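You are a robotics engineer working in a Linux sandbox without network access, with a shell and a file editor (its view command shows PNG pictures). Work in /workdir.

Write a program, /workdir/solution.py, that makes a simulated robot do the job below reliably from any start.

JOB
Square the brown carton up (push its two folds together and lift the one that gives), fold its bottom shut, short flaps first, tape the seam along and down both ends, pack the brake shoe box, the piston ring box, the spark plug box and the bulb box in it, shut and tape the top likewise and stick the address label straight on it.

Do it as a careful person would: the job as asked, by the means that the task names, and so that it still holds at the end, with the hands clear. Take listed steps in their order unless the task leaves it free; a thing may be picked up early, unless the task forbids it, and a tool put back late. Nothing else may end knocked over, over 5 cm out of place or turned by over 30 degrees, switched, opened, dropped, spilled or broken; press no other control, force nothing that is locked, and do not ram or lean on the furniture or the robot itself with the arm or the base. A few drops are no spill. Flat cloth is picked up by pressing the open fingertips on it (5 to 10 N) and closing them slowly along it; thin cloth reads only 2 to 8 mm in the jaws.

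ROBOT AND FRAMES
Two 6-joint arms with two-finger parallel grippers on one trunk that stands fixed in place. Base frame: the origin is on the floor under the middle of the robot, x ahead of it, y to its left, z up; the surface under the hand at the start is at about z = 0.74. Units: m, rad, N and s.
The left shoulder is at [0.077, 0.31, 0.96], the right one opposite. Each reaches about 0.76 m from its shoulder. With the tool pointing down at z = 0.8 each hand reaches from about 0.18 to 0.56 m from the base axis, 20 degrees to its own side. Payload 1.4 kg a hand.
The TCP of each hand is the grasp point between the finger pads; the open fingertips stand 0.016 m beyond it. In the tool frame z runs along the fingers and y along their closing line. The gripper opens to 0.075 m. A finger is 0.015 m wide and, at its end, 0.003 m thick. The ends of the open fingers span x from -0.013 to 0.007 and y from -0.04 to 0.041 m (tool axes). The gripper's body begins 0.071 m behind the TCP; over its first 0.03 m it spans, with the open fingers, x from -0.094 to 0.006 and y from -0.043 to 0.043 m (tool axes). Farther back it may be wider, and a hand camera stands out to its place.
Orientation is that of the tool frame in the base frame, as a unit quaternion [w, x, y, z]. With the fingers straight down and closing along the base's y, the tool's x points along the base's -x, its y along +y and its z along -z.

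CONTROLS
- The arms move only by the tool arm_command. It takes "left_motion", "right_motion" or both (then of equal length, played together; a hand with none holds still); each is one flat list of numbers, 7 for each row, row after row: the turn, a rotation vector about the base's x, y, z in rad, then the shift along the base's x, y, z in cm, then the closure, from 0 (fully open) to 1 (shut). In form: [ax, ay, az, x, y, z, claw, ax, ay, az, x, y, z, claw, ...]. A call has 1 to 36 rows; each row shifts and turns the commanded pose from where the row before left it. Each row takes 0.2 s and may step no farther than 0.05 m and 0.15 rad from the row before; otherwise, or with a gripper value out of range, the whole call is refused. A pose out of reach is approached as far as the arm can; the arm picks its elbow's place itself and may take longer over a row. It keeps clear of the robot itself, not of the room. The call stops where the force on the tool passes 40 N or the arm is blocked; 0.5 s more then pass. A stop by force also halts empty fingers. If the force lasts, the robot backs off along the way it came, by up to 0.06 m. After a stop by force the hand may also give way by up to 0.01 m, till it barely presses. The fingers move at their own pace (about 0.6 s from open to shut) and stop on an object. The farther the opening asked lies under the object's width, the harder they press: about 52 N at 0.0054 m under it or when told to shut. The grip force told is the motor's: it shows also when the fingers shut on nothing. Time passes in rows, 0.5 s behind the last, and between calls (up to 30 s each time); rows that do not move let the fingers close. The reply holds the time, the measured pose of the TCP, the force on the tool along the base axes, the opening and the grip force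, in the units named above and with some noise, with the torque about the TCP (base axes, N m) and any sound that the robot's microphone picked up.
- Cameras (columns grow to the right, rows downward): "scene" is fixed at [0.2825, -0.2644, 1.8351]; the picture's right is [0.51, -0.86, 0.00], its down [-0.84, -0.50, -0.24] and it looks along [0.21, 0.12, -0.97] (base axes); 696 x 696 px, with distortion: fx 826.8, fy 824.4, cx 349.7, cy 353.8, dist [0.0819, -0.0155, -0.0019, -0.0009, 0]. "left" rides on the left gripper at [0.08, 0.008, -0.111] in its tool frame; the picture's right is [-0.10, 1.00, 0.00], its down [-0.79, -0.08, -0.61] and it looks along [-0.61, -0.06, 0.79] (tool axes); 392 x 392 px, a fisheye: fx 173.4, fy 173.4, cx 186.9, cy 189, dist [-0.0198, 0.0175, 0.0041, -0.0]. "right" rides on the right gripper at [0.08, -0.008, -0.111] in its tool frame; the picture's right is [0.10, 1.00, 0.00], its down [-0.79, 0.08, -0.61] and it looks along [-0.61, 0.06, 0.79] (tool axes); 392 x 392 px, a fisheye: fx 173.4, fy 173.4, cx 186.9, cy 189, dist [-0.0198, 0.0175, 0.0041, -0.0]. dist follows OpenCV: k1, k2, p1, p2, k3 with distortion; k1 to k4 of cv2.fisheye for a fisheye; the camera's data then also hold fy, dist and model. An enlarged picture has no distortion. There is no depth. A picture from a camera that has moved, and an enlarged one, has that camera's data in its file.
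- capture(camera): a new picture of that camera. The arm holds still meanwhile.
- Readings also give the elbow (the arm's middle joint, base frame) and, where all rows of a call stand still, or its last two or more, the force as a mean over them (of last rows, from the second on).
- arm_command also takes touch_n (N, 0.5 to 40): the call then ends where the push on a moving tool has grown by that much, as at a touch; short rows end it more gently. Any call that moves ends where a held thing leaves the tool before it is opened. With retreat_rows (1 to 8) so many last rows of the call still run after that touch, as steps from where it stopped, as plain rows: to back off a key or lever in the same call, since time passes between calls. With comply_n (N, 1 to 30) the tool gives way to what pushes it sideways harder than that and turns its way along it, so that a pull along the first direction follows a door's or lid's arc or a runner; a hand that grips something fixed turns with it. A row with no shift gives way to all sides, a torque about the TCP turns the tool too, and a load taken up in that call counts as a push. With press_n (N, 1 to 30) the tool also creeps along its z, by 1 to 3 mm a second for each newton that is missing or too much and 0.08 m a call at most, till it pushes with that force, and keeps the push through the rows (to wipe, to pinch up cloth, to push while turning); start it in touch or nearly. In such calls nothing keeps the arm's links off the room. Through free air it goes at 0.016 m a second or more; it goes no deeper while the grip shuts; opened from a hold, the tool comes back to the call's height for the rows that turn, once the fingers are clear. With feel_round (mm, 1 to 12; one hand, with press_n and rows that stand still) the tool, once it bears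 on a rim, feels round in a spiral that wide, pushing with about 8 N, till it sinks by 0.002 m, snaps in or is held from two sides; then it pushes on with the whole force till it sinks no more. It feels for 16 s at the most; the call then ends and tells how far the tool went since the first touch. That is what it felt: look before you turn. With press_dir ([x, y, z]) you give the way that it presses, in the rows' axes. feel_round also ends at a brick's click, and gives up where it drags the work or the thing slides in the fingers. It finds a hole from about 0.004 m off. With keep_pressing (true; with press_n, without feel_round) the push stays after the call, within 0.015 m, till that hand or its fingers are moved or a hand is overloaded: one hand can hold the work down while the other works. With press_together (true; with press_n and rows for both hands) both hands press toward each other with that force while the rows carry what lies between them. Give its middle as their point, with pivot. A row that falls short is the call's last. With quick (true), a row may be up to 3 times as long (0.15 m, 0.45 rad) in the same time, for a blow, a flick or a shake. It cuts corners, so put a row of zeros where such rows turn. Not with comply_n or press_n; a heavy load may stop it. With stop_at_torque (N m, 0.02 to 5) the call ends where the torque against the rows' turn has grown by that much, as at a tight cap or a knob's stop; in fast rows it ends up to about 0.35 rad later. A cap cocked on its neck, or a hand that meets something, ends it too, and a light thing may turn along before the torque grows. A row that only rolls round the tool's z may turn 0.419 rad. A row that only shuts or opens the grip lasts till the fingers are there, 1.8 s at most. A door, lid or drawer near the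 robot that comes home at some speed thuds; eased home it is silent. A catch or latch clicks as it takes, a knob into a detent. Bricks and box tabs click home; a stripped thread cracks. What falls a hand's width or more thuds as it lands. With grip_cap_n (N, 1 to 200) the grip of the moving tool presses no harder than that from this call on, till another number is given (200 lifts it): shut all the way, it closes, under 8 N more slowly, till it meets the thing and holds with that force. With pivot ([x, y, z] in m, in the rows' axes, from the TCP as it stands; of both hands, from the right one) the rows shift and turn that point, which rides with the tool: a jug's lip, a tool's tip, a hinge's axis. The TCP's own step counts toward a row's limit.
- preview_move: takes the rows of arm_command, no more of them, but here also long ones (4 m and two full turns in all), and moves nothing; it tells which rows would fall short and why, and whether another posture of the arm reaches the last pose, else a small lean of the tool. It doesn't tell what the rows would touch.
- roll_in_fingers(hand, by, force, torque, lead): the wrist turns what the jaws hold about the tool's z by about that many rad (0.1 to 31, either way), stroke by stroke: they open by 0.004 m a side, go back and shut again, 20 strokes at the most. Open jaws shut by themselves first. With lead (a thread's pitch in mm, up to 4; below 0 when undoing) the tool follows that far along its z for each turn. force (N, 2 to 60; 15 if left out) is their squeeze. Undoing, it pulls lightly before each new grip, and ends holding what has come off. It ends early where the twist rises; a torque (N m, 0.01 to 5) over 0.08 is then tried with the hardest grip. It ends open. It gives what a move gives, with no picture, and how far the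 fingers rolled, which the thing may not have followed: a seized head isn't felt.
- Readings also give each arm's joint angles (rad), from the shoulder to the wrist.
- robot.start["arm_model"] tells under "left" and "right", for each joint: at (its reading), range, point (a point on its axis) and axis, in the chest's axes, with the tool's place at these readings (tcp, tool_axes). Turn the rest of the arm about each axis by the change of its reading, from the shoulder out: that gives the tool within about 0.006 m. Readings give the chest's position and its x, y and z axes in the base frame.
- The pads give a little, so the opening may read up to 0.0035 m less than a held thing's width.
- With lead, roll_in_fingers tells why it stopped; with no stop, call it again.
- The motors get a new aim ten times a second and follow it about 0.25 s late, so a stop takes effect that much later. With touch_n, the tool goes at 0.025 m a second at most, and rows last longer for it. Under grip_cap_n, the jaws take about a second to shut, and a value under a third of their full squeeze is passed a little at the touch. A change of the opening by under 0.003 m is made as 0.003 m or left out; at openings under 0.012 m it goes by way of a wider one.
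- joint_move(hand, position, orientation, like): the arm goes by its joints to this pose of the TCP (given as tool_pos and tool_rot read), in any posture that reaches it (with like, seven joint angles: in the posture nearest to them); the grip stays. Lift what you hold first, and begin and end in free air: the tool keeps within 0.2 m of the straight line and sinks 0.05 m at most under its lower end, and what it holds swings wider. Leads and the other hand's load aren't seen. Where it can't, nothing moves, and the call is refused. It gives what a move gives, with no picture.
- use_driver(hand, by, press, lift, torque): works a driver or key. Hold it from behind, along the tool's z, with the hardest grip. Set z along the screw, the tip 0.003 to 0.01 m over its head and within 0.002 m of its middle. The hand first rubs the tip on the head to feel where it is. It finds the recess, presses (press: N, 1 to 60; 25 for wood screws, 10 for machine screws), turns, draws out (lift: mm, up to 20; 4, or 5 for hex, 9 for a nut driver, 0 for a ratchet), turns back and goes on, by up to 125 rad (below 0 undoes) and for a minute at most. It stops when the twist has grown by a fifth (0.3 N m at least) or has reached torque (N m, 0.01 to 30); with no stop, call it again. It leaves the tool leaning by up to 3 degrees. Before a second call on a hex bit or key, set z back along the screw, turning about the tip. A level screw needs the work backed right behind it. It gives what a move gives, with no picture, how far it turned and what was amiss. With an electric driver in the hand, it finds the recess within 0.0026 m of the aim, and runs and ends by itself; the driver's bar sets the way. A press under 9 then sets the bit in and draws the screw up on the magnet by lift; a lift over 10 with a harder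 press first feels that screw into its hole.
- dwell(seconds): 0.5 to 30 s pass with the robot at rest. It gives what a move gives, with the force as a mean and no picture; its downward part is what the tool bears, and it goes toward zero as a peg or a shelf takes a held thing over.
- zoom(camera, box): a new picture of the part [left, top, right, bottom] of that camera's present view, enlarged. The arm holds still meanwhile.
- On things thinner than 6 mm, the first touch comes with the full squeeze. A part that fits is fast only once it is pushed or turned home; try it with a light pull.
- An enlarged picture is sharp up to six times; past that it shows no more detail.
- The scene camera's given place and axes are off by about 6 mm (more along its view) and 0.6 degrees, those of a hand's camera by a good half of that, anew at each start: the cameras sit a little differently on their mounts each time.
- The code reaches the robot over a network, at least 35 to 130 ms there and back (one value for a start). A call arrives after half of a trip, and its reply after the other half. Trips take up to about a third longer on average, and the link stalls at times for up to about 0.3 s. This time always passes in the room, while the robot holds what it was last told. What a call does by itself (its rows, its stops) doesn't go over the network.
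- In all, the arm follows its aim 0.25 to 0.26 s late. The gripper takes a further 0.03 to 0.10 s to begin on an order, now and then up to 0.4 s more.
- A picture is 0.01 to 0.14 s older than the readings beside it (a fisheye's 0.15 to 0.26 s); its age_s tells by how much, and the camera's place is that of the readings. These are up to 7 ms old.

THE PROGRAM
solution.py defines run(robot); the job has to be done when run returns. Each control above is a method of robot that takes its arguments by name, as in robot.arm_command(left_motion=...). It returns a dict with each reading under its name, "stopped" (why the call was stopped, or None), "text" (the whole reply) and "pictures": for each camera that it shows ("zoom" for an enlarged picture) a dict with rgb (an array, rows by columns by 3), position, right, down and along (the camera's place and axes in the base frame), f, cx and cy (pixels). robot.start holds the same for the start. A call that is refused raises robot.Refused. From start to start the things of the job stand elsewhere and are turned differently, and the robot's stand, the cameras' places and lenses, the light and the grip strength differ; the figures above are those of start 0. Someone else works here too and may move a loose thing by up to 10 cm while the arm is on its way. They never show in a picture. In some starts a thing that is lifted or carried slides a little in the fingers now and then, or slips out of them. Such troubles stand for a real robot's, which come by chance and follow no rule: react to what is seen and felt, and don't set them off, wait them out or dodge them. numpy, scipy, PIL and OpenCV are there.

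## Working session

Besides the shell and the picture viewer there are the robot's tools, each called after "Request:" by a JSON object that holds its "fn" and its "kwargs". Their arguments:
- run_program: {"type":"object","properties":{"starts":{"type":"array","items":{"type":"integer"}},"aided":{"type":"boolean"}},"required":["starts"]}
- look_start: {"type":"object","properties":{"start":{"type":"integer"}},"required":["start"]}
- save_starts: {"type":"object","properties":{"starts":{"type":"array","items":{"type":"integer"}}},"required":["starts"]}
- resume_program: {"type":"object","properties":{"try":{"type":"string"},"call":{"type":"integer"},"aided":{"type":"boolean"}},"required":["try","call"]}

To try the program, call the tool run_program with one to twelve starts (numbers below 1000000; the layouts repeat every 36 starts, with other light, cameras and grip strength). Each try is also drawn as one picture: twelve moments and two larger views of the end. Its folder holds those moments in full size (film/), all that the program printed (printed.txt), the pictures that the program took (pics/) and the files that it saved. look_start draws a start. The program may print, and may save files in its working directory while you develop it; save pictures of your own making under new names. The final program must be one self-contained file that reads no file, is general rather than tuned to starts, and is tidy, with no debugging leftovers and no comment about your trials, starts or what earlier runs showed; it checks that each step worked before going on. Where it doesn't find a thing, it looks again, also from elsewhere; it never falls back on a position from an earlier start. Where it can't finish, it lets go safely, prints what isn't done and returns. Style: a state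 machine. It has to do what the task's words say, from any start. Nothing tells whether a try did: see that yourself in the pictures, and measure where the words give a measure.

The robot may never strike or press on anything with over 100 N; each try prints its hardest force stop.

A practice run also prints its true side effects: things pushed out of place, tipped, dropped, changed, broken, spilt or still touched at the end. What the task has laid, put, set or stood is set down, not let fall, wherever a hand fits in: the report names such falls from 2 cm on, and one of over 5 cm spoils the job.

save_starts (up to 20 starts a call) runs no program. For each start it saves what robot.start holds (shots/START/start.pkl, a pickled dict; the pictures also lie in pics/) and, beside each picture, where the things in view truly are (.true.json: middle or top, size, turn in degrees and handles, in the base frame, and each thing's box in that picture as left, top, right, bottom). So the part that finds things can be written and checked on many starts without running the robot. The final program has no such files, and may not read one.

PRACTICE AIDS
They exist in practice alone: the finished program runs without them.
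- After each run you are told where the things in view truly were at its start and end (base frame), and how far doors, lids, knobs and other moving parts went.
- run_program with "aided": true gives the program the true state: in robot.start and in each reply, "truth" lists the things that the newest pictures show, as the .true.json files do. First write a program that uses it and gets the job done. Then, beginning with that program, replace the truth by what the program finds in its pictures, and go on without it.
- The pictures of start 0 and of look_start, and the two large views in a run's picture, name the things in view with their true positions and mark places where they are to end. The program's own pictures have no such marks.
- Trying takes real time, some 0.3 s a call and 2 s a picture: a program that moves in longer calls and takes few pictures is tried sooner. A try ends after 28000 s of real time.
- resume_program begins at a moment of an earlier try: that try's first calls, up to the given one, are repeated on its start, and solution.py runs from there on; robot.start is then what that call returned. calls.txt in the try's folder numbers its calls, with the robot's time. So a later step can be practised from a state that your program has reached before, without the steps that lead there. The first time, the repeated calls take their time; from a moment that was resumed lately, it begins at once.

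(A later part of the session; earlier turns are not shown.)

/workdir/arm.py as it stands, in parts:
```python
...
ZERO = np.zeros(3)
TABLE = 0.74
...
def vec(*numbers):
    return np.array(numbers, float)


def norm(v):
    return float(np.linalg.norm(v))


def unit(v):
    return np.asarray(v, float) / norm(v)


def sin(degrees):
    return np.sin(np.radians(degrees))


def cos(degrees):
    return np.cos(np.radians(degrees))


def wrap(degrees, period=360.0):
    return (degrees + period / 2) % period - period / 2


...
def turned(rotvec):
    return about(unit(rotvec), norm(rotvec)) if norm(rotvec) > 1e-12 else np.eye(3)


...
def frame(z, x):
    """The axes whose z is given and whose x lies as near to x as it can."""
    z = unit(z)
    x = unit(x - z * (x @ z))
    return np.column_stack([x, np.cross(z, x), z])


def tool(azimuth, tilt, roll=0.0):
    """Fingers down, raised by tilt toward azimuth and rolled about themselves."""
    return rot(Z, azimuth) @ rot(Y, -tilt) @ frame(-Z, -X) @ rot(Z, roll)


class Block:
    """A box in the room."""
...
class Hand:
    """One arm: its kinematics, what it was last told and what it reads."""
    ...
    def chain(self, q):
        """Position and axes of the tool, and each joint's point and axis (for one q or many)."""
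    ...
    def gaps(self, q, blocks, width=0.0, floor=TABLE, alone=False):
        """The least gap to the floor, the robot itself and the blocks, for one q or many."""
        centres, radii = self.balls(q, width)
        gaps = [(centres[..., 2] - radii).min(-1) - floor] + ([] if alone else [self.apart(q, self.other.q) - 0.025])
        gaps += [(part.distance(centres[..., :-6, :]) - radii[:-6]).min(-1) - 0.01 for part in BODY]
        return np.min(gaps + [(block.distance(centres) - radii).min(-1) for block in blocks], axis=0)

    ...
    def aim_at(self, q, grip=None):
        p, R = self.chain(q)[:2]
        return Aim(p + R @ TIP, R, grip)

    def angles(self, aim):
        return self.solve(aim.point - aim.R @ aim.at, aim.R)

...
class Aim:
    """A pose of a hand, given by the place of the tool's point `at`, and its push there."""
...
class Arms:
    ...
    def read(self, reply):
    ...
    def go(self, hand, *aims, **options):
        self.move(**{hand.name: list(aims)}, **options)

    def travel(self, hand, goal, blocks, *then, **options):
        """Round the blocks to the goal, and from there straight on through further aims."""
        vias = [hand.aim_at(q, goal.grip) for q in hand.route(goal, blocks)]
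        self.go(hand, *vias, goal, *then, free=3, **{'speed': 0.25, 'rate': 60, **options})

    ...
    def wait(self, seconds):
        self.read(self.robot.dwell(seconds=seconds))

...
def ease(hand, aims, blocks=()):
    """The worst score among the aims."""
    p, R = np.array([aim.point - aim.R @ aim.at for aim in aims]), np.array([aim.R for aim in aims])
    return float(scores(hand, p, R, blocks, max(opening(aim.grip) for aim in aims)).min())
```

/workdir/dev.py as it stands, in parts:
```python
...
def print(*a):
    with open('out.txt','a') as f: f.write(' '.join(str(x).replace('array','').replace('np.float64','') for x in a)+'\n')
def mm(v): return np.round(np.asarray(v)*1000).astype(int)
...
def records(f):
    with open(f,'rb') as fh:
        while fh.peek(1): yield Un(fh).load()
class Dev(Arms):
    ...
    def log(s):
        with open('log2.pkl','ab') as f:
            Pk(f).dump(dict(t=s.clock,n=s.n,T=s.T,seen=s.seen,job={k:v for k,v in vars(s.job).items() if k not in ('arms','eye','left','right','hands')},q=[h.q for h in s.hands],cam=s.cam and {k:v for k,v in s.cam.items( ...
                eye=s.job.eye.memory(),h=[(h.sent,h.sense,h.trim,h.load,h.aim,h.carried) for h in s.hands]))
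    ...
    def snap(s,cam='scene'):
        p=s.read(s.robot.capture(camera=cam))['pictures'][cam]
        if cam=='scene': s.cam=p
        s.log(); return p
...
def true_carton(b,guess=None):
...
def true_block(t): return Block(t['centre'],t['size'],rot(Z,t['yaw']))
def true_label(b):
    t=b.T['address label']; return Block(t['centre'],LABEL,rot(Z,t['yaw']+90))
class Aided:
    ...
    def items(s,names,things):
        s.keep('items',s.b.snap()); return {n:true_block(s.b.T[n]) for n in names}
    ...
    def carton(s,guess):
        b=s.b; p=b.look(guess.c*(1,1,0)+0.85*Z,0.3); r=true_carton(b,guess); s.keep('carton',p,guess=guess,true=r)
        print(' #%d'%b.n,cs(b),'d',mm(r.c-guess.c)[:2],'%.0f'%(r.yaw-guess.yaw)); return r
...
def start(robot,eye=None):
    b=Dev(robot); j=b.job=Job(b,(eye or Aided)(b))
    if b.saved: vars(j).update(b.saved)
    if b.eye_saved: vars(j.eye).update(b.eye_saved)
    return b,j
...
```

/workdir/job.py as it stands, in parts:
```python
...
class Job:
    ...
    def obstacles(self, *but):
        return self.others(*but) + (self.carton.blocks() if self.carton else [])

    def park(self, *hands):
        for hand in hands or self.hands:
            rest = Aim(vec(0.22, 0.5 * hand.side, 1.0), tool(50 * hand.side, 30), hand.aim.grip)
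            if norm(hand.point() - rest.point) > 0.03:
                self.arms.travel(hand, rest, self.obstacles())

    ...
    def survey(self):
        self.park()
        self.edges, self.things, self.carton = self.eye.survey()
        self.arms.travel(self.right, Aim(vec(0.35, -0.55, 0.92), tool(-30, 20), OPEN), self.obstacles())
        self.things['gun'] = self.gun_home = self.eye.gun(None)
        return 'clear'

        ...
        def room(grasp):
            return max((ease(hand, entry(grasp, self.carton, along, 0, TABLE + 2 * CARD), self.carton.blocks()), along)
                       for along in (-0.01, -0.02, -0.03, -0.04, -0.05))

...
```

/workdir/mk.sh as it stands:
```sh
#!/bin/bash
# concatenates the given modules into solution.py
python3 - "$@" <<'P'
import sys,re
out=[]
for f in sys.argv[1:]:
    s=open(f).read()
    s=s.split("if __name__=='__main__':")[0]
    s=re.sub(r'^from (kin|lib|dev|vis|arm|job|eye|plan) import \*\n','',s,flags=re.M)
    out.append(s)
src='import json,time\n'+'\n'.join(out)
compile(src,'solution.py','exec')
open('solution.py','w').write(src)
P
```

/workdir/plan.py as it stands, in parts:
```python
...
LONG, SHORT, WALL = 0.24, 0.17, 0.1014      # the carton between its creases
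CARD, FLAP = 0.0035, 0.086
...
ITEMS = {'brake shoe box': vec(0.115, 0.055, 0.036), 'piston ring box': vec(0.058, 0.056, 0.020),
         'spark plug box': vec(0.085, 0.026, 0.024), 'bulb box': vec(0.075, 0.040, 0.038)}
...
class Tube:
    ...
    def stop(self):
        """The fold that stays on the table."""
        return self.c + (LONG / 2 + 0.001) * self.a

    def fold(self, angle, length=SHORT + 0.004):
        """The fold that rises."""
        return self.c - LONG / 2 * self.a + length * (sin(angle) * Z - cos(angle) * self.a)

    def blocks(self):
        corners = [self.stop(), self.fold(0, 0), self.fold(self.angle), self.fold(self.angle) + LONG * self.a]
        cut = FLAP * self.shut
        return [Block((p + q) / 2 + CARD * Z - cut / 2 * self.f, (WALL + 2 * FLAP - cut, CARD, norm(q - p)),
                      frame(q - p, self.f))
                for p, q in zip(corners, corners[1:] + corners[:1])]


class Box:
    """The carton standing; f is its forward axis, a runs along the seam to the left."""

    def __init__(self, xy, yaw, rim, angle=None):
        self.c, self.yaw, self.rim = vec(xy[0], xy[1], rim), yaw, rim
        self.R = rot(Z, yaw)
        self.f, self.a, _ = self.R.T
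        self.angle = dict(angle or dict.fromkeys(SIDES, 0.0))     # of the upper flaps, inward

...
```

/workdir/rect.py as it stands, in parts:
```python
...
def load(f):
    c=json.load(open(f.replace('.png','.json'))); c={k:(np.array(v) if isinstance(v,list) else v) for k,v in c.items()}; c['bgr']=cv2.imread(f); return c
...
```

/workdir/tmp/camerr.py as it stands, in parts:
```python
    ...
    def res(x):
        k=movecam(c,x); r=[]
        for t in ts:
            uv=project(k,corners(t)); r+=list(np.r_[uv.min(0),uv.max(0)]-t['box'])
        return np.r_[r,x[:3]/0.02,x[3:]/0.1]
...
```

View /workdir/tmp/a.png

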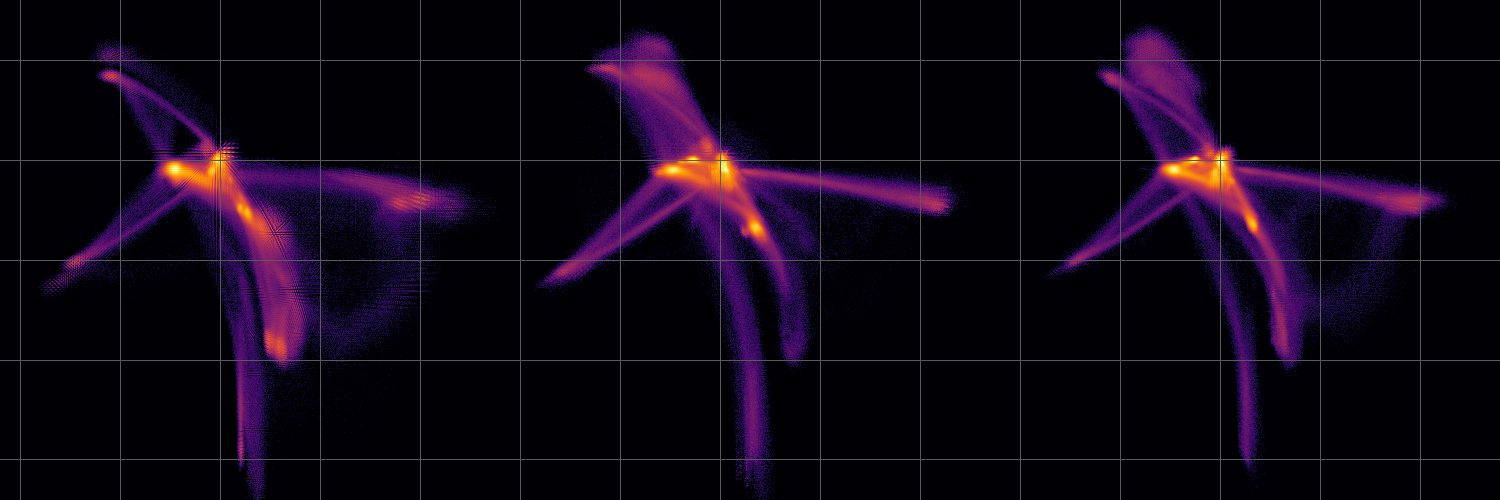

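```bash
cd /workdir; cat > vis.py <<'P'
from plan import *
from copy import copy

import cv2
from scipy.ndimage import map_coordinates
from scipy.optimize import least_squares

# --------------------------------------------------------------------------
# Pictures
# --------------------------------------------------------------------------
HUES = {    # direction and half width in degrees, least and most strength, in logs of red and blue over green
    'table': (-170, 40, 0.1, 0.42), 'card': (-60, 18, 0.19, 9), 'tape': (-70, 9, 0.72, 9), 'red': (-14, 13, 0.35, 9),
    'yellow': (-88, 9, 0.5, 9), 'green': (-143, 17, 0.42, 9), 'blue': (138, 24, 0.3, 9), 'white': (0, 180, 0, 0.14)}
TABLE_TINT = vec(-0.22, 0, -0.05)
CORNERS = np.array(list(product((-0.5, 0.5), repeat=3)))
RIDGES = np.array([(i, j) for i in range(8) for j in range(i) if i ^ j in (1, 2, 4)])


def corners(block):
    return block.centre + (CORNERS * block.size) @ block.R.T


def sample(image, pixels, order=1, outside=0):
    return map_coordinates(image, (pixels[..., 1], pixels[..., 0]), order=order, cval=outside)


class Lens:
    """Where a camera stands and how it maps the room to pixels."""

    def __init__(self, picture):
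        self.position = np.array(picture['position'], float)
        self.R = frame(picture['along'], np.array(picture['right']))
        self.focal, self.centre = vec(picture['f'], picture.get('fy', picture['f'])), vec(picture['cx'], picture['cy'])
        self.fisheye = picture.get('model') == 'fisheye'
        self.dist = vec(*picture.get('dist', ()), 0, 0, 0, 0, 0)[:5]

    def moved(self, turn, pivot, shift):
        lens = copy(self)
        lens.position, lens.R = pivot + shift + turn @ (self.position - pivot), turn @ self.R
        return lens

    def project(self, points):
        d = (points - self.position) @ self.R
        if self.fisheye:
            aside = np.linalg.norm(d[..., :2], axis=-1, keepdims=True) + 1e-12
            angle = np.minimum(np.arctan2(aside, d[..., 2:]), 1.7)
            flat = d[..., :2] / aside * angle * np.polyval([*self.dist[3::-1], 1], angle ** 2)
        else:
            k1, k2, p1, p2, k3 = self.dist
            flat = d[..., :2] / np.maximum(d[..., 2:], 0.02)
            r2 = np.minimum((flat ** 2).sum(-1, keepdims=True), 1)
            flat = flat * (np.polyval([k3, k2, k1, 1], r2) + 2 * flat @ [[p2], [p1]]) + r2 * (p2, p1)
        return self.centre + self.focal * flat

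    def scale(self, points):
        """Pixels to a metre at these points."""
        return self.focal[0] / np.linalg.norm(points - self.position, axis=-1)


class View:
    """A picture with its lens, its colours told apart, and the parts in which the robot hides the room."""

    def __init__(self, picture, tint=None):
        self.lens = Lens(picture)
        rgb = cv2.GaussianBlur(picture['rgb'].astype(np.float32), (0, 0), 0.7) + 3
        self.tint = self.table_tint(rgb) if tint is None else tint
        self.rgb = rgb * np.exp(-self.tint).astype(np.float32)
        red, green, blue = np.log(self.rgb).transpose(2, 0, 1)
        self.hue = np.degrees(np.arctan2(blue - green, red - green))
        self.strength = np.hypot(red - green, blue - green)
        self.shape, self.masks = green.shape, {}
        self.hidden = (self.rgb.max(2) < 12).astype(np.uint8)

    @staticmethod
    def table_tint(rgb):
        """The camera's colour cast, told from the table."""
        logs = np.log(rgb[::3, ::3].reshape(-1, 3))
        tints = logs - logs[:, 1:2] - TABLE_TINT
        tint = ZERO
        for reach in (0.13, 0.09, 0.06, 0.05):
            near = (np.linalg.norm(tints - tint, axis=1) < reach) & (logs[:, 1] > 3.6)
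            tint = np.median(tints[near], axis=0) if near.sum() > 50 else tint
        return tint

    def mask(self, colour):
        if colour not in self.masks:
            hue, spread, least, most = HUES[colour]
            mask = (abs(wrap(self.hue - hue)) <= spread) & (self.strength >= least) & (self.strength < most)
            bright = 1.5 * np.median(self.rgb[..., 1][self.mask('table') > 0]) if colour == 'white' else 22
            self.masks[colour] = (mask & (self.rgb.max(2) > bright)).astype(np.float32)
        return self.masks[colour]

    def shade(self, colour):
        """How much of a colour each pixel holds; unlike the mask it mixes evenly across an edge."""
        if colour == 'white':
            return self.rgb.min(2)
        hue = HUES[colour][0]
        return self.rgb @ np.float32((cos(hue), -cos(hue) - sin(hue), sin(hue)))

    def paint(self, image, points, value=1, lens=None):
        """Fills the convex hull of some points of the room."""
        pixels = np.clip((lens or self.lens).project(points), -2000, 2000)
        cv2.fillConvexPoly(image, cv2.convexHull(np.int32(16 * pixels)), value, shift=4)

    def cover(self, blocks, lens=None):
        image = np.zeros(self.shape, np.uint8)
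        for block in blocks:
            ends = corners(block)[RIDGES]
            self.paint(image, np.linspace(ends[:, 0], ends[:, 1], 5 if self.lens.fisheye else 2).reshape(-1, 3), 1, lens)
        return image


class Outline:
    """Points on the outline of a thing in a view, and where the picture shows that outline to be."""

    def __init__(self, view, lens, blocks, colour, reach, before=()):
        owners, places, ways = [], [], []
        for index, block in enumerate(blocks):
            facing = (lens.position - block.centre) @ block.R
            for i, j in RIDGES:
                middle, way = (CORNERS[i] + CORNERS[j]) / 2 * block.size, (CORNERS[i] - CORNERS[j]) * block.size
                seen = ((facing - middle) * np.sign(middle + 1e-9 * (CORNERS[i] + CORNERS[j])) > 0).sum()
                count = int(min(norm(way) * lens.scale(block.centre) / 4, 6 + norm(way) / 0.012))
                if count and seen == 1:
                    places += list(middle + np.linspace(-0.5, 0.5, 2 * count + 1)[1::2, None] * way)
                    owners, ways = owners + [index] * count, ways + [unit(block.R @ way)] * count
        self.owners, self.places = np.array(owners, int), np.reshape(places, (-1, 3))
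        points = self.points(blocks)
        pixels = lens.project(points)
        along = lens.project(points + 0.001 * np.reshape(ways, (-1, 3))) - pixels
        normals = along[:, ::-1] * (1, -1) / (np.linalg.norm(along, axis=1, keepdims=True) + 1e-9)
        cover = view.cover(blocks, lens)
        ahead, behind = (sample(cover, pixels + side * 2 * normals, 0) for side in (1, -1))
        normals[ahead > 0] *= -1
        steps = np.arange(-reach - 2, reach + 2.5, 0.5)
        lines = pixels[:, None] + steps[:, None] * normals[:, None]
        blind = sample(view.hidden | view.cover(before, lens), lines, 0, 1)
        shade, mask = sample(view.shade(colour), lines), sample(view.mask(colour), lines)
        falls = np.maximum(shade[:, 3:-5] - shade[:, 5:-3], 0)
        likely = mask[:, :-8] * (1 - 0.9 * mask[:, 8:]) * (1 - (blind[:, :-8] | blind[:, 8:]))
        best = np.argmax(falls * likely * np.exp(-(steps[4:-4] / (1.2 * reach)) ** 2), axis=1)
        weights = falls * (abs(np.arange(falls.shape[1]) - best[:, None]) <= 2)
        offsets = weights ** 2 @ steps[4:-4] / ((weights ** 2).sum(1) + 1e-9)
        rows = np.arange(len(best))
        wanted = (ahead != behind) & (blind[:, len(steps) // 2] == 0)
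        found = wanted & (likely[rows, best] > 0.3) & (falls[rows, best] > 3)
        self.wanted, self.offsets = wanted.sum(), offsets[found]
        self.owners, self.places, self.normals = self.owners[found], self.places[found], normals[found]
        self.pixels = pixels[found] + self.offsets[:, None] * self.normals

    def points(self, blocks):
        centres, axes = np.array([block.centre for block in blocks]), np.array([block.R for block in blocks])
        return centres[self.owners] + np.einsum('nij,nj->ni', axes[self.owners], self.places)

    def errors(self, lens, blocks):
        return ((lens.project(self.points(blocks)) - self.pixels) * self.normals).sum(1)


def adjust(scene, start, spread, reaches):
    """Finds the numbers for which the outlines fit. For any numbers, scene gives a list of sightings:
    the view, its lens, a thing's blocks, its colour, and the blocks that hide it."""
    x = np.array(start, float)
    for reach in reaches:
        outlines = [Outline(view, lens, blocks, colour, reach, before) for view, lens, blocks, colour, before in scene(x)]

        def errors(trial):
            pixels = np.concatenate([outline.errors(*sighting[1:3]) for outline, sighting in zip(outlines, scene(trial))])
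            soft = 0.25 * reach + 0.3
            return np.r_[soft * np.sign(pixels) * np.sqrt(np.log1p((pixels / soft) ** 2)), 2 * (trial - start) / spread]

        x = least_squares(errors, x, x_scale=spread, max_nfev=8, xtol=1e-3, ftol=1e-3).x
    return x, outlines
P
cat > tmp/study.py <<'P'
from camerr import *
from vis import *
from builtins import print
import time
COL=dict(zip(ITEMS,('red','blue','yellow','green')))
def pic(r): return {**r['pic'],'rgb':cv2.imdecode(r['pic']['rgb'],1)}
def gripper(view,hand,q,w):
    p,R=hand.chain(q)[:2]
    hulls=[np.array([(x,s*y,z) for x,y,z in ((-.015,w/2-.002,.019),(.009,w/2-.002,.019),(.009,w/2+.005,.019),(-.015,w/2+.005,.019),(.009,w/2-.002,-.071),(.009,w/2+.036,-.065),(-.09,w/2-.002,-.065),(-.09,w/2+.036,-.065))]) for s in (1,-1)]
    hulls.append(np.array(list(product((-.09,.014),(-.055,.055),(-.062,-.09,-.12,-.2)))))
    for h in hulls: view.paint(view.hidden,p+h@R.T)
def world(r):
    class B: T=r['T']; seen=list(r['T']); job=type('J',(),{'strokes':0})
    w=[([true_block(r['T'][n])],COL[n]) for n in ITEMS]+[([true_label(B)],'white')]
    t=true_carton(B); t.angle=2; return w+[(t.blocks(),'card')]
def coarse(view,w,pivot):
    P=[];M=[]
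    for blocks,c in w:
        m=cv2.GaussianBlur(view.mask(c)-0.5*view.mask('table'),(0,0),2)*(1-view.hidden)
        pts=np.vstack([b.centre+(CORNERS*b.size*k)@b.R.T for b in blocks for k in ((0.5,) if c!='card' else (0.9,0.6))]); P.append(pts); M.append(m)
    best=(-1e9,)
    for t in product(np.radians(np.arange(-8,9,2)),repeat=3):
        l=view.lens.moved(turned(np.array(t)),pivot,ZERO); s=sum(sample(m,l.project(p)).mean() for p,m in zip(P,M))-8*norm(t)**2
        if s>best[0]: best=(s,np.array(t))
    return best[1]
def draw(view,outs,k=2):
    im=cv2.resize(np.clip(view.rgb*(1-0.4*view.hidden[...,None])+30*view.hidden[...,None]*np.array([1,0,1]),0,255).astype(np.uint8)[...,::-1],None,fx=k,fy=k)
    for o in outs:
        for p,n,f in zip(o.pixels,o.normals,o.offsets):
            cv2.circle(im,tuple(np.int32((p-f*n+0.5)*k)),1,(255,255,255),-1); cv2.circle(im,tuple(np.int32((p+0.5)*k)),1,(0,0,255),-1)
    return im
if __name__=='__main__':
  H={'left':Hand('left'),'right':Hand('right')}; res={}; ims=[]
  for s in (20,8,32):
    for r in records('runs/081_start%d/looks.pkl'%s):
        if r['what']!='posture': continue
        h=H[r['hand']]; q=r['q'][h.side<0]; v=View(pic(r)); gripper(v,h,q,r['w'][h.side<0]); w=world(r); p,R=h.chain(q)[:2]
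        t0=time.time(); t=coarse(v,w,p)
        sc=lambda x:[(v,l,b,c,[k for bb,cc in w for k in bb if cc!=c and cc!='card' and norm(k.centre-l.position)<norm(b[0].centre-l.position)]) for l in [v.lens.moved(turned(x[3:]),p,x[:3])] for b,c in w]
        x,o=adjust(sc,np.r_[ZERO,t],vec(.02,.02,.02,.1,.1,.1),(9,5,3,2))
        e=np.concatenate([k.offsets for k in o])
        print(s,r['hand'][0],np.round(np.degrees(q)).astype(int),mm(x[:3]),np.round(np.degrees(x[3:]),1),np.round(np.degrees(R.T@x[3:]),1),'n%d/%d %.2f %.2f'%(len(e),sum(k.wanted for k in o),np.median(abs(e)),e.mean()))
        res.setdefault((s,r['hand']),[]).append((q,x,len(e),r['sense'])); ims.append(draw(v,o))
  pickle.dump(res,open('tmp/poses.pkl','wb'))
  cv2.imwrite('tmp/a.png',np.vstack([np.hstack([ims[i] for i in row]) for row in ((0,20),(40,90))]))
P
time python3 tmp/study.py | sed 's/  */ /g' | awk 'NR<=32 || NR%4==0'
```

```text
20 l [ -4 9 104 40 76 5] [-3 12 0] [ 1.7 -3.3 -3.6] [ 0.5 -2.4 4.6] n242/251 0.38 -0.07
20 l [ 6 14 106 51 89 18] [ 2 0 -2] [-2.1 -3.3 -5.7] [ 3.6 -2.4 5.4] n251/253 0.09 -0.11
20 l [ 14 5 105 64 102 -1] [ 4 0 -6] [-2.9 -1.5 -3.7] [ 2.8 -2.8 2.9] n249/251 0.11 -0.12
20 l [ 33 2 115 39 105 11] [-6 13 -2] [ 2.3 2.7 -5.7] [1.5 2.3 6.1] n315/326 0.10 -0.11
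20 l [52 20 99 40 97 1] [ 4 -5 -3] [-0.8 -0.9 -4.1] [ 1.3 -1.6 3.8] n315/321 0.15 -0.11
20 l [ 46 31 71 50 114 -13] [ -5 -16 -7] [-3.1 1.8 -4.9] [ 4.7 -3.1 2.1] n305/311 0.29 -0.16
20 l [ 67 30 94 47 119 -28] [ 7 -9 -3] [-0.1 1.5 -2. ] [ 1.3 -1.2 1.7] n229/236 0.43 -0.22
20 l [ 37 48 79 56 144 3] [ 0 -1 -2] [-0.8 3.6 -2.8] [ 2.7 -0.9 3.7] n96/113 0.11 -0.08
20 l [ 21 42 62 58 129 -29] [ 0 -4 -7] [ 1.4 1.6 -2.3] [ 0.1 -0. 3.2] n83/84 0.10 0.06
20 l [ 2 49 64 53 61 25] [ 0 4 -4] [ 1.4 -5.1 -5.4] [ 0.6 -1.7 7.4] n228/244 0.26 -0.06
20 l [ 5 19 94 32 75 47] [-5 2 -7] [ 1.5 -1.5 -6. ] [1.3 1.7 5.9] n201/203 0.23 0.01
20 l [ 8 23 99 57 89 78] [ 1 -3 2] [-3.7 -4.5 -6.4] [5.5 2.1 6.4] n190/193 0.13 -0.10
20 l [19 28 95 43 94 96] [-15 9 -2] [-0.8 0.8 -6.5] [-0.3 2.5 6.1] n188/197 0.14 -0.01
20 l [ 0 21 102 54 111 97] [-3 -6 -2] [-3.2 -0.9 -4.4] [2. 3.7 3.6] n76/78 0.09 -0.07
20 l [ 9 5 128 22 90 6] [1 4 0] [ 0.1 -1.5 -2. ] [ 0.7 -1.4 1.9] n267/291 0.10 -0.09
20 l [ 53 0 120 27 97 -94] [ -1 -14 3] [-0.6 -1.6 -3.9] [-2. -1.2 3.6] n303/307 0.47 -0.17
20 r [ 3 11 98 66 81 17] [1 0 4] [-1.9 -3.4 2.5] [ 1. -3.2 -3.1] n342/347 0.15 0.04
20 r [25 32 77 50 85 -8] [-5 4 6] [-0.9 -3.6 0.5] [ 2.4 -2.5 -1.5] n191/202 0.13 -0.12
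20 r [ 53 37 72 44 112 -25] [-4 12 6] [-0.3 -1.8 2.1] [ 1.2 -1.4 -2.1] n181/183 0.10 0.09
20 r [ 8 30 66 69 100 -54] [ 8 -4 2] [ 0.1 -1.9 1.3] [ 1.6 -1.4 -0.9] n253/255 0.20 0.05
20 r [ 54 33 65 66 83 -100] [-3 8 3] [ 0.2 -3.9 0.6] [ 1.7 3.1 -1.6] n169/170 0.08 -0.07
20 r [ 42 6 116 44 96 -68] [-2 13 9] [-1.3 -1.3 4.9] [ 0.8 0.3 -5.2] n254/260 0.29 -0.00
20 r [ 53 3 126 27 94 -82] [-2 7 9] [-1.1 -2.5 0.8] [ 1. 2. -1.7] n209/209 0.13 -0.06
20 r [ 47 -10 140 18 103 -81] [-6 12 9] [-1. -1.6 2.8] [ 1.1 -0.1 -3.2] n238/243 0.13 0.01
20 r [ 64 -11 142 -9 110 -87] [-7 4 8] [-2.1 -1.8 0.5] [-0.2 1. -2.7] n191/194 0.09 -0.01
20 r [ 23 -12 155 -14 94 -79] [-4 6 12] [-2.3 -3.4 1.3] [ 2.6 0.7 -3.3] n164/167 0.09 -0.03
20 r [ 10 -16 139 30 84 -76] [ 9 -5 13] [-0.6 -4.8 2.2] [ 4.3 -0.8 -3.1] n205/208 0.08 0.01
20 r [ -5 -5 132 39 74 -80] [ 4 -8 7] [-2.1 -3.4 1.9] [ 3. 0.8 -3.2] n215/216 0.09 0.12
20 r [ 59 5 135 12 117 -41] [-2 9 6] [-1.1 -1.8 2.7] [ 1.4 -0.8 -3. ] n188/193 0.18 0.05
20 r [ 33 -1 122 33 94 46] [-1 5 5] [-2.1 -4.2 2.4] [-0.2 -3.6 -3.8] n377/378 0.43 -0.01
20 r [ 51 14 104 37 112 51] [-2 9 4] [ 0.5 -2.1 2.4] [-1.9 -1.8 -1.9] n321/323 0.19 -0.07
20 r [ 5 17 107 22 95 88] [0 0 7] [-2.8 -1.6 2. ] [-1.6 -1.4 -3.1] n143/146 0.12 -0.06
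8 l [ 33 1 115 40 104 11] [-10 5 6] [ 3. -2.4 -4.2] [-1.4 -2. 5.1] n297/299 0.13 -0.10
8 l [ 37 48 79 57 144 3] [ -8 -12 7] [-0.1 -0.8 -4. ] [-0.5 -3.6 1.7] n155/156 0.34 -0.04
8 l [ 8 22 99 57 89 78] [ 1 -6 5] [-0.2 -6.4 -5.9] [ 6.1 -1.8 6. ] n221/224 0.30 -0.05
8 l [ 53 0 120 27 98 -93] [ -4 -14 16] [-2.6 -4.7 -1.7] [-5.1 1.2 2. ] n309/312 0.38 -0.20
8 r [ 8 30 66 69 100 -55] [-2 -7 -4] [-1.6 2. 1.7] [-1. 1.7 -2.3] n224/225 0.37 -0.05
8 r [ 47 -9 139 18 103 -81] [ 2 -3 -9] [-4.6 2.1 2.7] [-3.9 0.5 -4.1] n222/225 0.47 -0.01
8 r [ -5 -5 133 39 74 -80] [ 4 -4 -5] [-2.3 2.1 2.8] [-2.3 2.1 -2.7] n218/221 0.41 0.11
8 r [ 5 17 107 23 95 88] [0 0 0] [-2.2 3. 3. ] [ 2.8 0.1 -3.9] n60/60 0.18 0.07
32 l [ 32 1 116 40 104 11] [-8 3 5] [-1. 0. 1.1] [ 0.3 -0.1 -1.4] n309/326 0.13 -0.06
32 l [ 68 30 93 46 120 -28] [-7 -8 0] [-3.1 -0.4 2.4] [-0.4 -1.3 -3.7] n249/250 0.15 -0.05
32 l [ 5 19 93 32 75 47] [-1 3 8] [-0.6 -0.3 1. ] [ 0.4 -0.6 -1. ] n100/104 0.12 0.04
32 l [ 53 0 120 27 98 -93] [-9 -1 5] [-3. -0.3 2.7] [-2.1 0.3 -3.5] n309/320 0.41 -0.13
32 r [ 8 30 66 69 100 -54] [-12 -7 3] [-0.1 0.1 0.2] [-0. 0. -0.2] n264/269 0.46 -0.03
32 r [ 47 -9 139 18 103 -81] [-3 -6 -1] [-3. 1.4 1.7] [-2.6 0.4 -2.6] n197/206 0.13 -0.05
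32 r [ -5 -5 132 38 74 -80] [-2 -9 2] [-0.3 1.2 1.2] [-1.4 0.3 -0.9] n179/184 0.08 -0.07
32 r [ 5 17 107 23 95 88] [0 9 0] [-0.9 2.7 2.5] [ 2.5 0.9 -2.7] n120/121 0.32 0.05
numpy/_core/fromnumeric.py:3860: RuntimeWarning: Mean of empty slice.
  return _methods._mean(a, axis=axis, dtype=dtype,
numpy/_core/_methods.py:144: RuntimeWarning: invalid value encountered in scalar divide
  ret = ret.dtype.type(ret / rcount)
/workdir/tmp/study.py:42: RuntimeWarning: Mean of empty slice.
  print(s,r['hand'][0],np.round(np.degrees(q)).astype(int),mm(x[:3]),np.round(np.degrees(x[3:]),1),np.round(np.degrees(R.T@x[3:]),1),'n%d/%d %.2f %.2f'%(len(e),sum(k.wanted for k in o),np.median(abs(e)),e.mean()))

real	0m47.261s
user	0m46.964s
sys	0m0.385s
```

View /workdir/tmp/a.png

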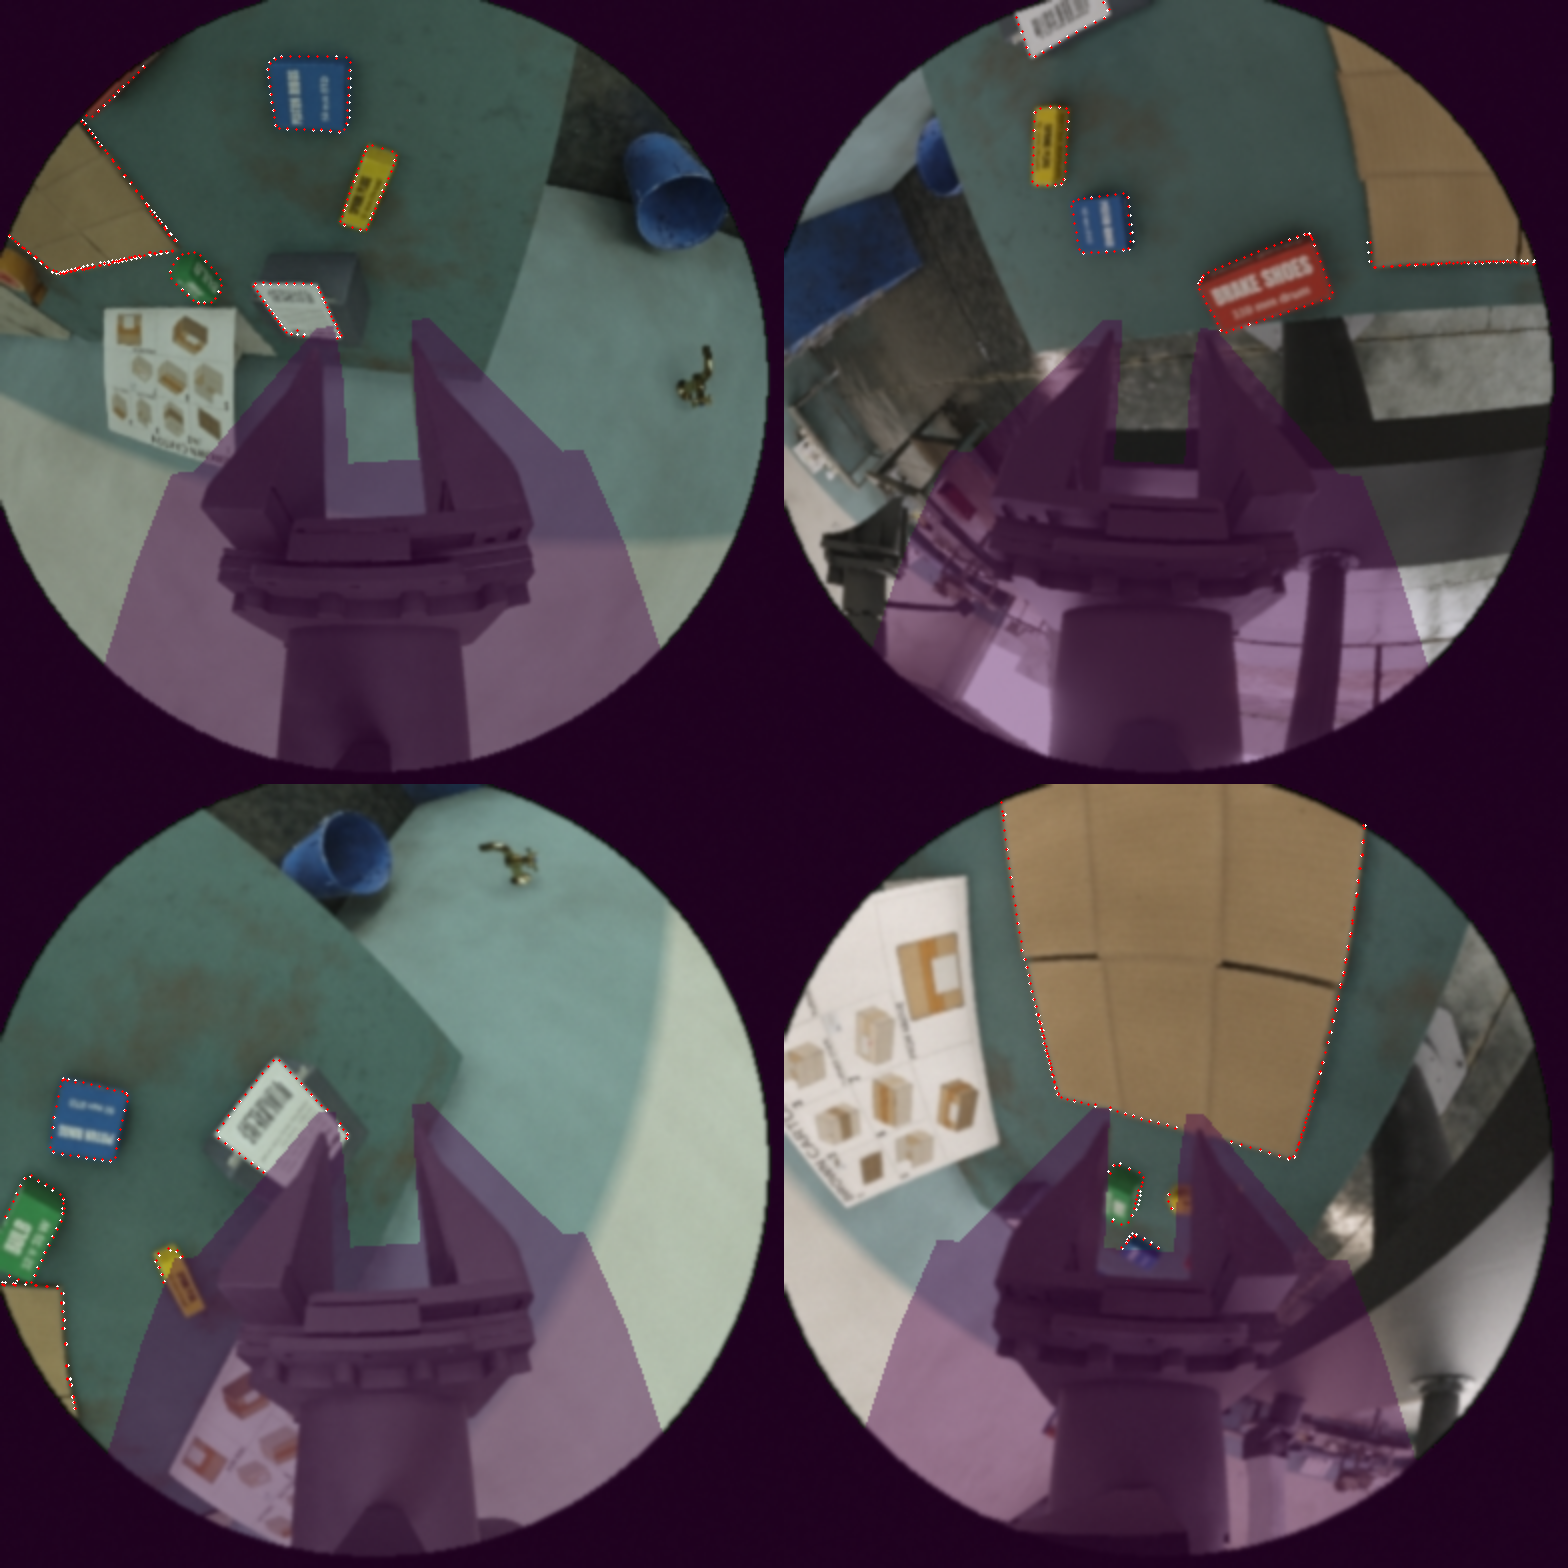

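```bash
cd /workdir; python3 - <<'P'
s=open('vis.py').read()
a=s.index("        best = np.argmax(falls * likely"); b=s.index("        wanted = (ahead")
s=s[:a]+'''        low, peak, high = falls[:, :-2], falls[:, 1:-1], falls[:, 2:]
        worth = peak * likely[:, 1:-1] * (peak >= np.maximum(low, high))
        best = np.arange(len(worth)), np.argmax(worth * np.exp(-(steps[5:-5] / reach) ** 2 / 2), axis=1)
        offsets = steps[5:-5][best[1]] + (0.25 * (high - low) / (2 * peak - low - high + 1e-6))[best]
'''+s[b:]
s=s.replace("found = wanted & (likely[rows, best] > 0.3) & (falls[rows, best] > 3)","found = wanted & (worth[best] > 0.3 * peak[best]) & (peak[best] > 3)")
s=s.replace("steps = np.arange(-reach - 2, reach + 2.5, 0.5)","steps = np.arange(-reach - 2.5, reach + 3, 0.5)")
a=s.index("    @staticmethod\n    def table_tint"); b=s.index("    def mask(self")
s=s[:a]+'''    def table_tint(self, rgb):
        """The camera's colour cast, told from the table."""
        pixels = self.lens.project(np.array(list(product(np.arange(0.3, 0.66, 0.01), np.arange(-0.6, 0.3, 0.01), [TABLE]))))
        logs = np.log(np.column_stack([sample(plane, pixels, 0, 1) for plane in rgb.transpose(2, 0, 1)]))
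        tints = (logs - logs[:, 1:2] - TABLE_TINT)[logs[:, 1] > 3.5]
        tint = ZERO
        for reach in (0.15, 0.1, 0.07, 0.05):
            near = np.linalg.norm(tints - tint, axis=1) < reach
            tint = np.median(tints[near], axis=0) if near.sum() > 30 else tint
        return tint

'''+s[b:]
open('vis.py','w').write(s)
s=open('plan.py').read()
old=s[s.index("    def blocks(self):\n        corners = [self.stop()"):s.index("class Box:")]
new='''    def blocks(self):
        folds = [self.stop(), self.fold(0, 0), self.fold(self.angle), self.fold(self.angle) + LONG * self.a]
        cut = FLAP * self.shut
        return [Block((p + q) / 2 + CARD / 2 * Z - cut / 2 * self.f, (WALL + 2 * flap - cut, CARD, norm(q - p)),
                      frame(q - p, self.f))
                for p, q, flap in zip(folds, folds[1:] + folds[:1], (FLAP, FLAP - 0.004) * 2)]


'''
s=s.replace(old,new); open('plan.py','w').write(s)
s=open('tmp/study.py').read()
s=s.replace("(9,5,3,2))","(10,8,5,3,3,2))").replace("(.009,w/2+.036,-.065),(-.09,w/2-.002,-.065),(-.09,w/2+.036,-.065)","(.009,w/2+.03,-.06),(-.09,w/2-.002,-.065),(-.09,w/2+.03,-.065)")
s=s.replace("print(s,r['hand'][0]","bl=np.concatenate([k.offsets for k in o[:4]]); print('%.2f %.2f %.2f'%(bl.mean(),o[4].offsets.mean(),o[5].offsets.mean()),s,r['hand'][0]").replace("import time","import time,warnings; warnings.simplefilter('ignore')")
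open('tmp/study.py','w').write(s)
P
time python3 tmp/study.py | sed 's/  */ /g' | awk 'NR<=32'
```

```text
-0.13 0.33 -0.08 20 l [ -4 9 104 40 76 5] [-3 11 2] [ 2.2 -2.9 -3.7] [ 0.1 -2. 4.8] n220/246 0.33 -0.04
-0.16 nan -0.21 20 l [ 6 14 106 51 89 18] [ 4 0 -1] [-2. -2.9 -5.9] [ 3.5 -2. 5.6] n231/239 0.28 -0.18
-0.17 0.73 -0.12 20 l [ 14 5 105 64 102 -1] [ 5 -2 -4] [-2.7 -1. -3.5] [ 2.7 -2.3 2.9] n222/244 0.19 -0.11
-0.19 0.65 -0.03 20 l [ 33 2 115 39 105 11] [-5 12 -1] [ 2.4 3.1 -5.6] [1.5 2.8 6.1] n284/314 0.25 -0.08
-0.16 0.22 -0.08 20 l [52 20 99 40 97 1] [ 5 -6 -3] [-0.5 -0.6 -4.1] [ 1.4 -1.2 3.8] n273/297 0.27 -0.06
-0.11 0.11 -0.02 20 l [ 46 31 71 50 114 -13] [ -4 -17 -7] [-2.8 2.2 -4.8] [ 4.9 -2.7 2.2] n263/294 0.30 -0.02
-0.29 -0.05 -0.17 20 l [ 67 30 94 47 119 -28] [ 8 -10 -3] [ 0.2 1.7 -2. ] [ 1.6 -0.9 1.9] n207/232 0.40 -0.21
-0.13 -0.04 nan 20 l [ 37 48 79 56 144 3] [ 0 -1 -2] [-1. 3.8 -2.7] [ 2.9 -0.8 3.7] n80/113 0.15 -0.13
-0.00 0.18 -0.22 20 l [ 21 42 62 58 129 -29] [ 1 -5 -7] [ 1.6 1.8 -2.3] [0. 0.2 3.3] n84/85 0.20 0.02
-0.22 0.20 -0.04 20 l [ 2 49 64 53 61 25] [ 0 4 -4] [ 1.4 -4.9 -5.6] [ 0.5 -1.4 7.4] n216/236 0.30 -0.09
-0.11 0.22 -0.11 20 l [ 5 19 94 32 75 47] [-6 1 -8] [ 1.7 -1.5 -6.1] [1.2 1.6 6.2] n190/191 0.28 -0.02
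-0.30 0.26 0.18 20 l [ 8 23 99 57 89 78] [ 1 -4 2] [-3.4 -4.6 -6.4] [5.5 1.9 6.4] n175/193 0.24 -0.13
-0.08 0.32 0.53 20 l [19 28 95 43 94 96] [-16 8 -2] [-0.5 0.7 -6.5] [-0.3 2.2 6.2] n173/192 0.28 0.07
-0.08 nan nan 20 l [ 0 21 102 54 111 97] [-3 -6 -2] [-3. -0.8 -4.4] [1.9 3.5 3.7] n72/77 0.15 -0.08
-0.14 0.17 -0.10 20 l [ 9 5 128 22 90 6] [1 4 1] [ 0.4 -1.3 -2. ] [ 0.5 -1.2 2.1] n261/284 0.23 -0.11
-0.41 0.96 -0.08 20 l [ 53 0 120 27 97 -94] [ 0 -15 3] [-0.5 -1.3 -3.9] [-1.7 -1.4 3.5] n284/301 0.45 -0.18
0.09 0.39 0.09 20 r [ 3 11 98 66 81 17] [ 2 -2 3] [-1.5 -3.1 2.5] [ 0.7 -2.9 -3.1] n311/327 0.42 0.11
-0.15 0.51 -0.02 20 r [25 32 77 50 85 -8] [-3 3 3] [-0.5 -3.3 0.6] [ 1.9 -2.4 -1.4] n180/190 0.23 -0.09
0.01 0.56 -0.06 20 r [ 53 37 72 44 112 -25] [-4 10 4] [ 0.4 -2. 2. ] [ 1.3 -2. -1.6] n180/183 0.28 0.09
0.44 nan 0.05 20 r [ 8 30 66 69 100 -54] [ 7 -5 1] [ 0.1 -2.2 1.2] [ 1.9 -1.5 -0.8] n219/226 0.50 0.11
-0.01 0.25 -0.10 20 r [ 54 33 65 66 83 -100] [2 8 5] [ 0.2 -3. 0.9] [ 1.4 2.2 -1.7] n142/152 0.27 -0.00
-0.06 0.38 -0.04 20 r [ 42 6 116 44 96 -68] [-3 13 4] [-0.7 -1.8 4.7] [ 1.4 -0.1 -4.9] n219/230 0.37 0.01
-0.03 0.37 -0.22 20 r [ 53 3 126 27 94 -82] [-3 7 6] [-0.6 -2.8 0.7] [ 1.6 1.9 -1.6] n179/186 0.26 -0.00
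-0.14 0.43 -0.06 20 r [ 47 -10 140 18 103 -81] [-6 12 5] [-0.4 -1.6 2.8] [ 1.5 -0.5 -2.9] n217/226 0.35 -0.02
-0.11 0.40 -0.14 20 r [ 64 -11 142 -9 110 -87] [-7 3 6] [-1.6 -1.9 0.4] [ 0.3 1. -2.3] n178/180 0.28 -0.03
-0.07 0.44 0.04 20 r [ 23 -12 155 -14 94 -79] [-6 6 9] [-2.2 -3.8 1.3] [ 3. 0.6 -3.4] n142/147 0.22 0.02
-0.00 nan 0.07 20 r [ 10 -16 139 30 84 -76] [6 6 5] [-1.2 -6. 2.1] [ 5.4 -0.2 -3.5] n155/161 0.21 0.06
0.74 nan 0.18 20 r [ -5 -5 132 39 74 -80] [ 6 -7 8] [-2.5 -2.7 1.9] [ 2.5 1.3 -3.1] n180/188 0.28 0.21
-0.11 0.39 0.04 20 r [ 59 5 135 12 117 -41] [-2 9 4] [-0.6 -1.7 2.6] [ 1.4 -1.2 -2.6] n163/185 0.32 0.06
-0.08 0.42 -0.03 20 r [ 33 -1 122 33 94 46] [0 4 5] [-1.8 -3.9 2.5] [-0.3 -3.3 -3.7] n352/360 0.43 -0.01
-0.06 0.37 -0.14 20 r [ 51 14 104 37 112 51] [-2 8 5] [ 0.7 -1.7 2.3] [-2. -1.4 -1.7] n292/310 0.30 -0.08
-0.04 nan -0.01 20 r [ 5 17 107 22 95 88] [-4 -6 7] [-1.7 -1.9 2.4] [-1.9 -0.3 -2.9] n103/115 0.34 -0.02
real	0m40.008s
user	0m40.003s
sys	0m0.196s
```

```bash
cd /workdir; cat > tmp/errfit.py <<'P'
from camerr import *
res=pickle.load(open('tmp/poses.pkl','rb')); H={'left':Hand('left'),'right':Hand('right')}
def grav(h,q):
    p,R,pts,ways=h.chain(q); masses=[((pts[1]+pts[2])/2,1.5,1),((pts[2]+pts[3])/2,1.0,2),(pts[4],0.4,3),(p+R@vec(-.044,0,-.12),0.8,5)]
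    return np.array([sum(np.cross(c-pts[i],-9.8*m*Z)@ways[i] for c,m,k in masses if i<=k) for i in range(6)])
def rowsfor(h,q,sense,kinds):
    p,R,pts,ways=h.chain(q); J=np.vstack([np.cross(ways,p-pts).T,ways.T]); g=grav(h,q); cols=[];pr=[]
    r=-R@vec(.08,.008*h.side,-.111)
    if 'o' in kinds: cols.append(J); pr+=[0.04]*6
    if 'm' in kinds: cols.append(np.block([[R,np.cross(R.T,r).T],[0*R,R]])); pr+=[0.003]*3+[0.006]*3
    if 'g' in kinds: cols.append(J*g/np.array([5,5,4,1.5,1,.5])); pr+=[0.03]*6
    if 'G' in kinds: cols.append(J*np.tanh(g/0.05)); pr+=[0.03]*6
    if 's' in kinds: cols.append(J*sense); pr+=[0.03]*6
    if 'q' in kinds: cols.append(J*(q-vec(.4,.3,1.8,.7,1.6,0))); pr+=[0.03]*6
    if 'S' in kinds: cols+= [J*np.sin(q),J*np.cos(q)]; pr+=[0.03]*12
    if 'b' in kinds: cols.append(np.block([[np.eye(3),np.cross(np.eye(3),p-h.base).T],[0*R,np.eye(3)]])); pr+=[0.005]*3+[0.01]*3
    return np.hstack(cols),np.array(pr)
W=np.r_[[1/0.002]*3,[1/0.006]*3]
for kinds in ('o','om','omg','omG','oms','omq','omS','omb','omGs','omgs'):
    out=[];loo=[]
    for (s,hn),d in res.items():
        d=[e for e in d if e[2]>120]; h=H[hn]
        As=[rowsfor(h,q,se,kinds) for q,x,n,se in d]; pr=As[0][1]; ys=[e[1] for e in d]
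        def solve(idx): 
            A=np.vstack([As[i][0]*W[:,None] for i in idx]+[np.diag(1/pr)]); y=np.r_[np.concatenate([ys[i]*W for i in idx]),0*pr]; return np.linalg.lstsq(A,y,rcond=None)[0]
        c=solve(range(len(d))); out+=[ys[i]-As[i][0]@c for i in range(len(d))]
        loo+=[ys[i]-As[i][0]@solve([k for k in range(len(d)) if k!=i]) for i in range(len(d))]
        if kinds in('omGs',): print(s,hn,np.round(np.degrees(c[:6]),1),mm(c[6:9]),np.round(np.degrees(c[12:]),1))
    f=lambda o: np.round(1.48*np.median(abs(np.array(o)),0)*np.r_[[1000]*3,[57.3]*3],1)
    print(kinds,f(out),f(loo))
print('raw',f([e[1] for d in res.values() for e in d]))
P
python3 tmp/errfit.py
```

```text
o [4.3 5.9 3.9 1.1 1.1 1.3] [4.8 6.6 4.3 1.2 1.2 1.4]
om [3.3 4.5 2.5 1.3 1.  1.3] [4.1 5.5 2.8 1.6 1.2 1.4]
omg [3.7 4.2 2.6 1.1 0.8 1.2] [4.4 4.9 3.  1.3 0.9 1.4]
omG [3.6 4.  2.5 1.  0.9 1.1] [4.4 5.1 2.7 1.2 1.  1.3]
oms [3.3 3.6 2.6 0.6 0.8 0.5] [4.3 4.7 3.7 0.8 1.  0.7]
omq [3.8 4.  2.4 0.8 0.8 0.9] [4.8 5.2 3.5 1.  1.2 1.2]
omS [3.6 3.7 2.6 0.8 0.9 0.8] [5.5 4.9 3.7 1.2 1.4 1.2]
omb [3.7 3.5 2.3 1.  1.1 1.3] [4.5 4.6 3.  1.3 1.3 1.4]
20 left [ 0.3 -0.3  0.9 -5.3 -1.4 -4.6] [-2  5 -1] [-0.  -0.2  0.5  3.1  0.5 -0.  -0.6 -0.2 -0.3 -1.  -0.9 -1.5]
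20 right [ 1.1 -0.3  0.7 -1.1  1.3 -1.7] [-1  0 -4] [-0.  -0.2  0.4 -1.5  0.4 -0.  -0.2 -0.1  0.  -0.6 -0.5 -0.7]
8 left [ 2.2 -1.7  1.8 -3.6  2.7 -2.5] [ 1  3 -3] [ 0.  -0.9  1.  -0.7  0.2  0.  -0.4  0.  -0.4 -1.1 -1.2 -1.3]
8 right [-0.7  0.7 -0.8  2.1  0.3 -3.3] [-2  2  3] [-0.   0.4 -0.5  0.6  0.2 -0.  -0.6 -0.2  0.2 -1.1 -0.9 -0.9]
32 left [ 0.4 -0.7  1.3 -3.7  0.1  2.3] [-3  3 -7] [ 0.  -0.4  0.7  1.   0.2 -0.  -0.2 -0.2 -0.1 -0.7 -0.7 -0.9]
32 right [-0.3  0.2 -0.7  1.6 -0.5 -1.6] [6 1 0] [ 0.   0.1 -0.4  0.8  0.2 -0.  -0.1  0.   0.3 -0.5 -0.4 -0.5]
omGs [3.2 3.6 2.6 0.6 0.6 0.5] [4.4 5.  3.4 1.  1.  0.7]
omgs [2.6 3.7 2.3 0.7 0.7 0.5] [4.1 5.  3.5 0.8 1.  0.6]
raw [5.5 9.  6.7 2.5 2.6 3.4]
```

```bash
cd /workdir; cat > exp.py <<'P'
def run(robot):
    b,j=start(robot); e=j.eye; j.park(); j.edges,j.things,j.carton=e.survey()
    rng=np.random.default_rng(2); mid=(j.things['label'].centre+j.carton.c+j.things['brake shoe box'].centre)/3
    for h in b.hands:
        aims=[]
        while len(aims)<9:
            a=Aim(vec(rng.uniform(0.28,0.56),h.side*rng.uniform(-0.1,0.3),rng.uniform(0.87,0.98)),tool(rng.uniform(-90,90),rng.uniform(0,60),rng.uniform(-100,100)),0.5)
            if ease(h,[a],j.obstacles())>0.9 and h.gaps(h.angles(a),j.obstacles(),0.04)>0.06 and unit(a.R@[-.3,0,.95])@unit(mid-a.point+0.12*a.R[:,2])>0.9: aims.append(a)
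        while aims:
            a=min(aims,key=lambda a:norm(h.angles(a)-h.q)); aims.remove(a)
            keep=lambda tag: e.keep('posture',b.snap(h.name),hand=h.name,sense=h.sense,tag=tag)
            b.travel(h,a,j.obstacles()); keep('fresh'); b.wait(1); keep('still')
            d=np.radians(vec(3,2,2,6,6,6))*h.sense
            b.go(h,h.aim_at(h.angles(a)+d),a,free=2); b.wait(1); keep('back')
        j.park(h)
P
./mk.sh arm.py plan.py job.py dev.py exp.py
```

```text
(no output)
```

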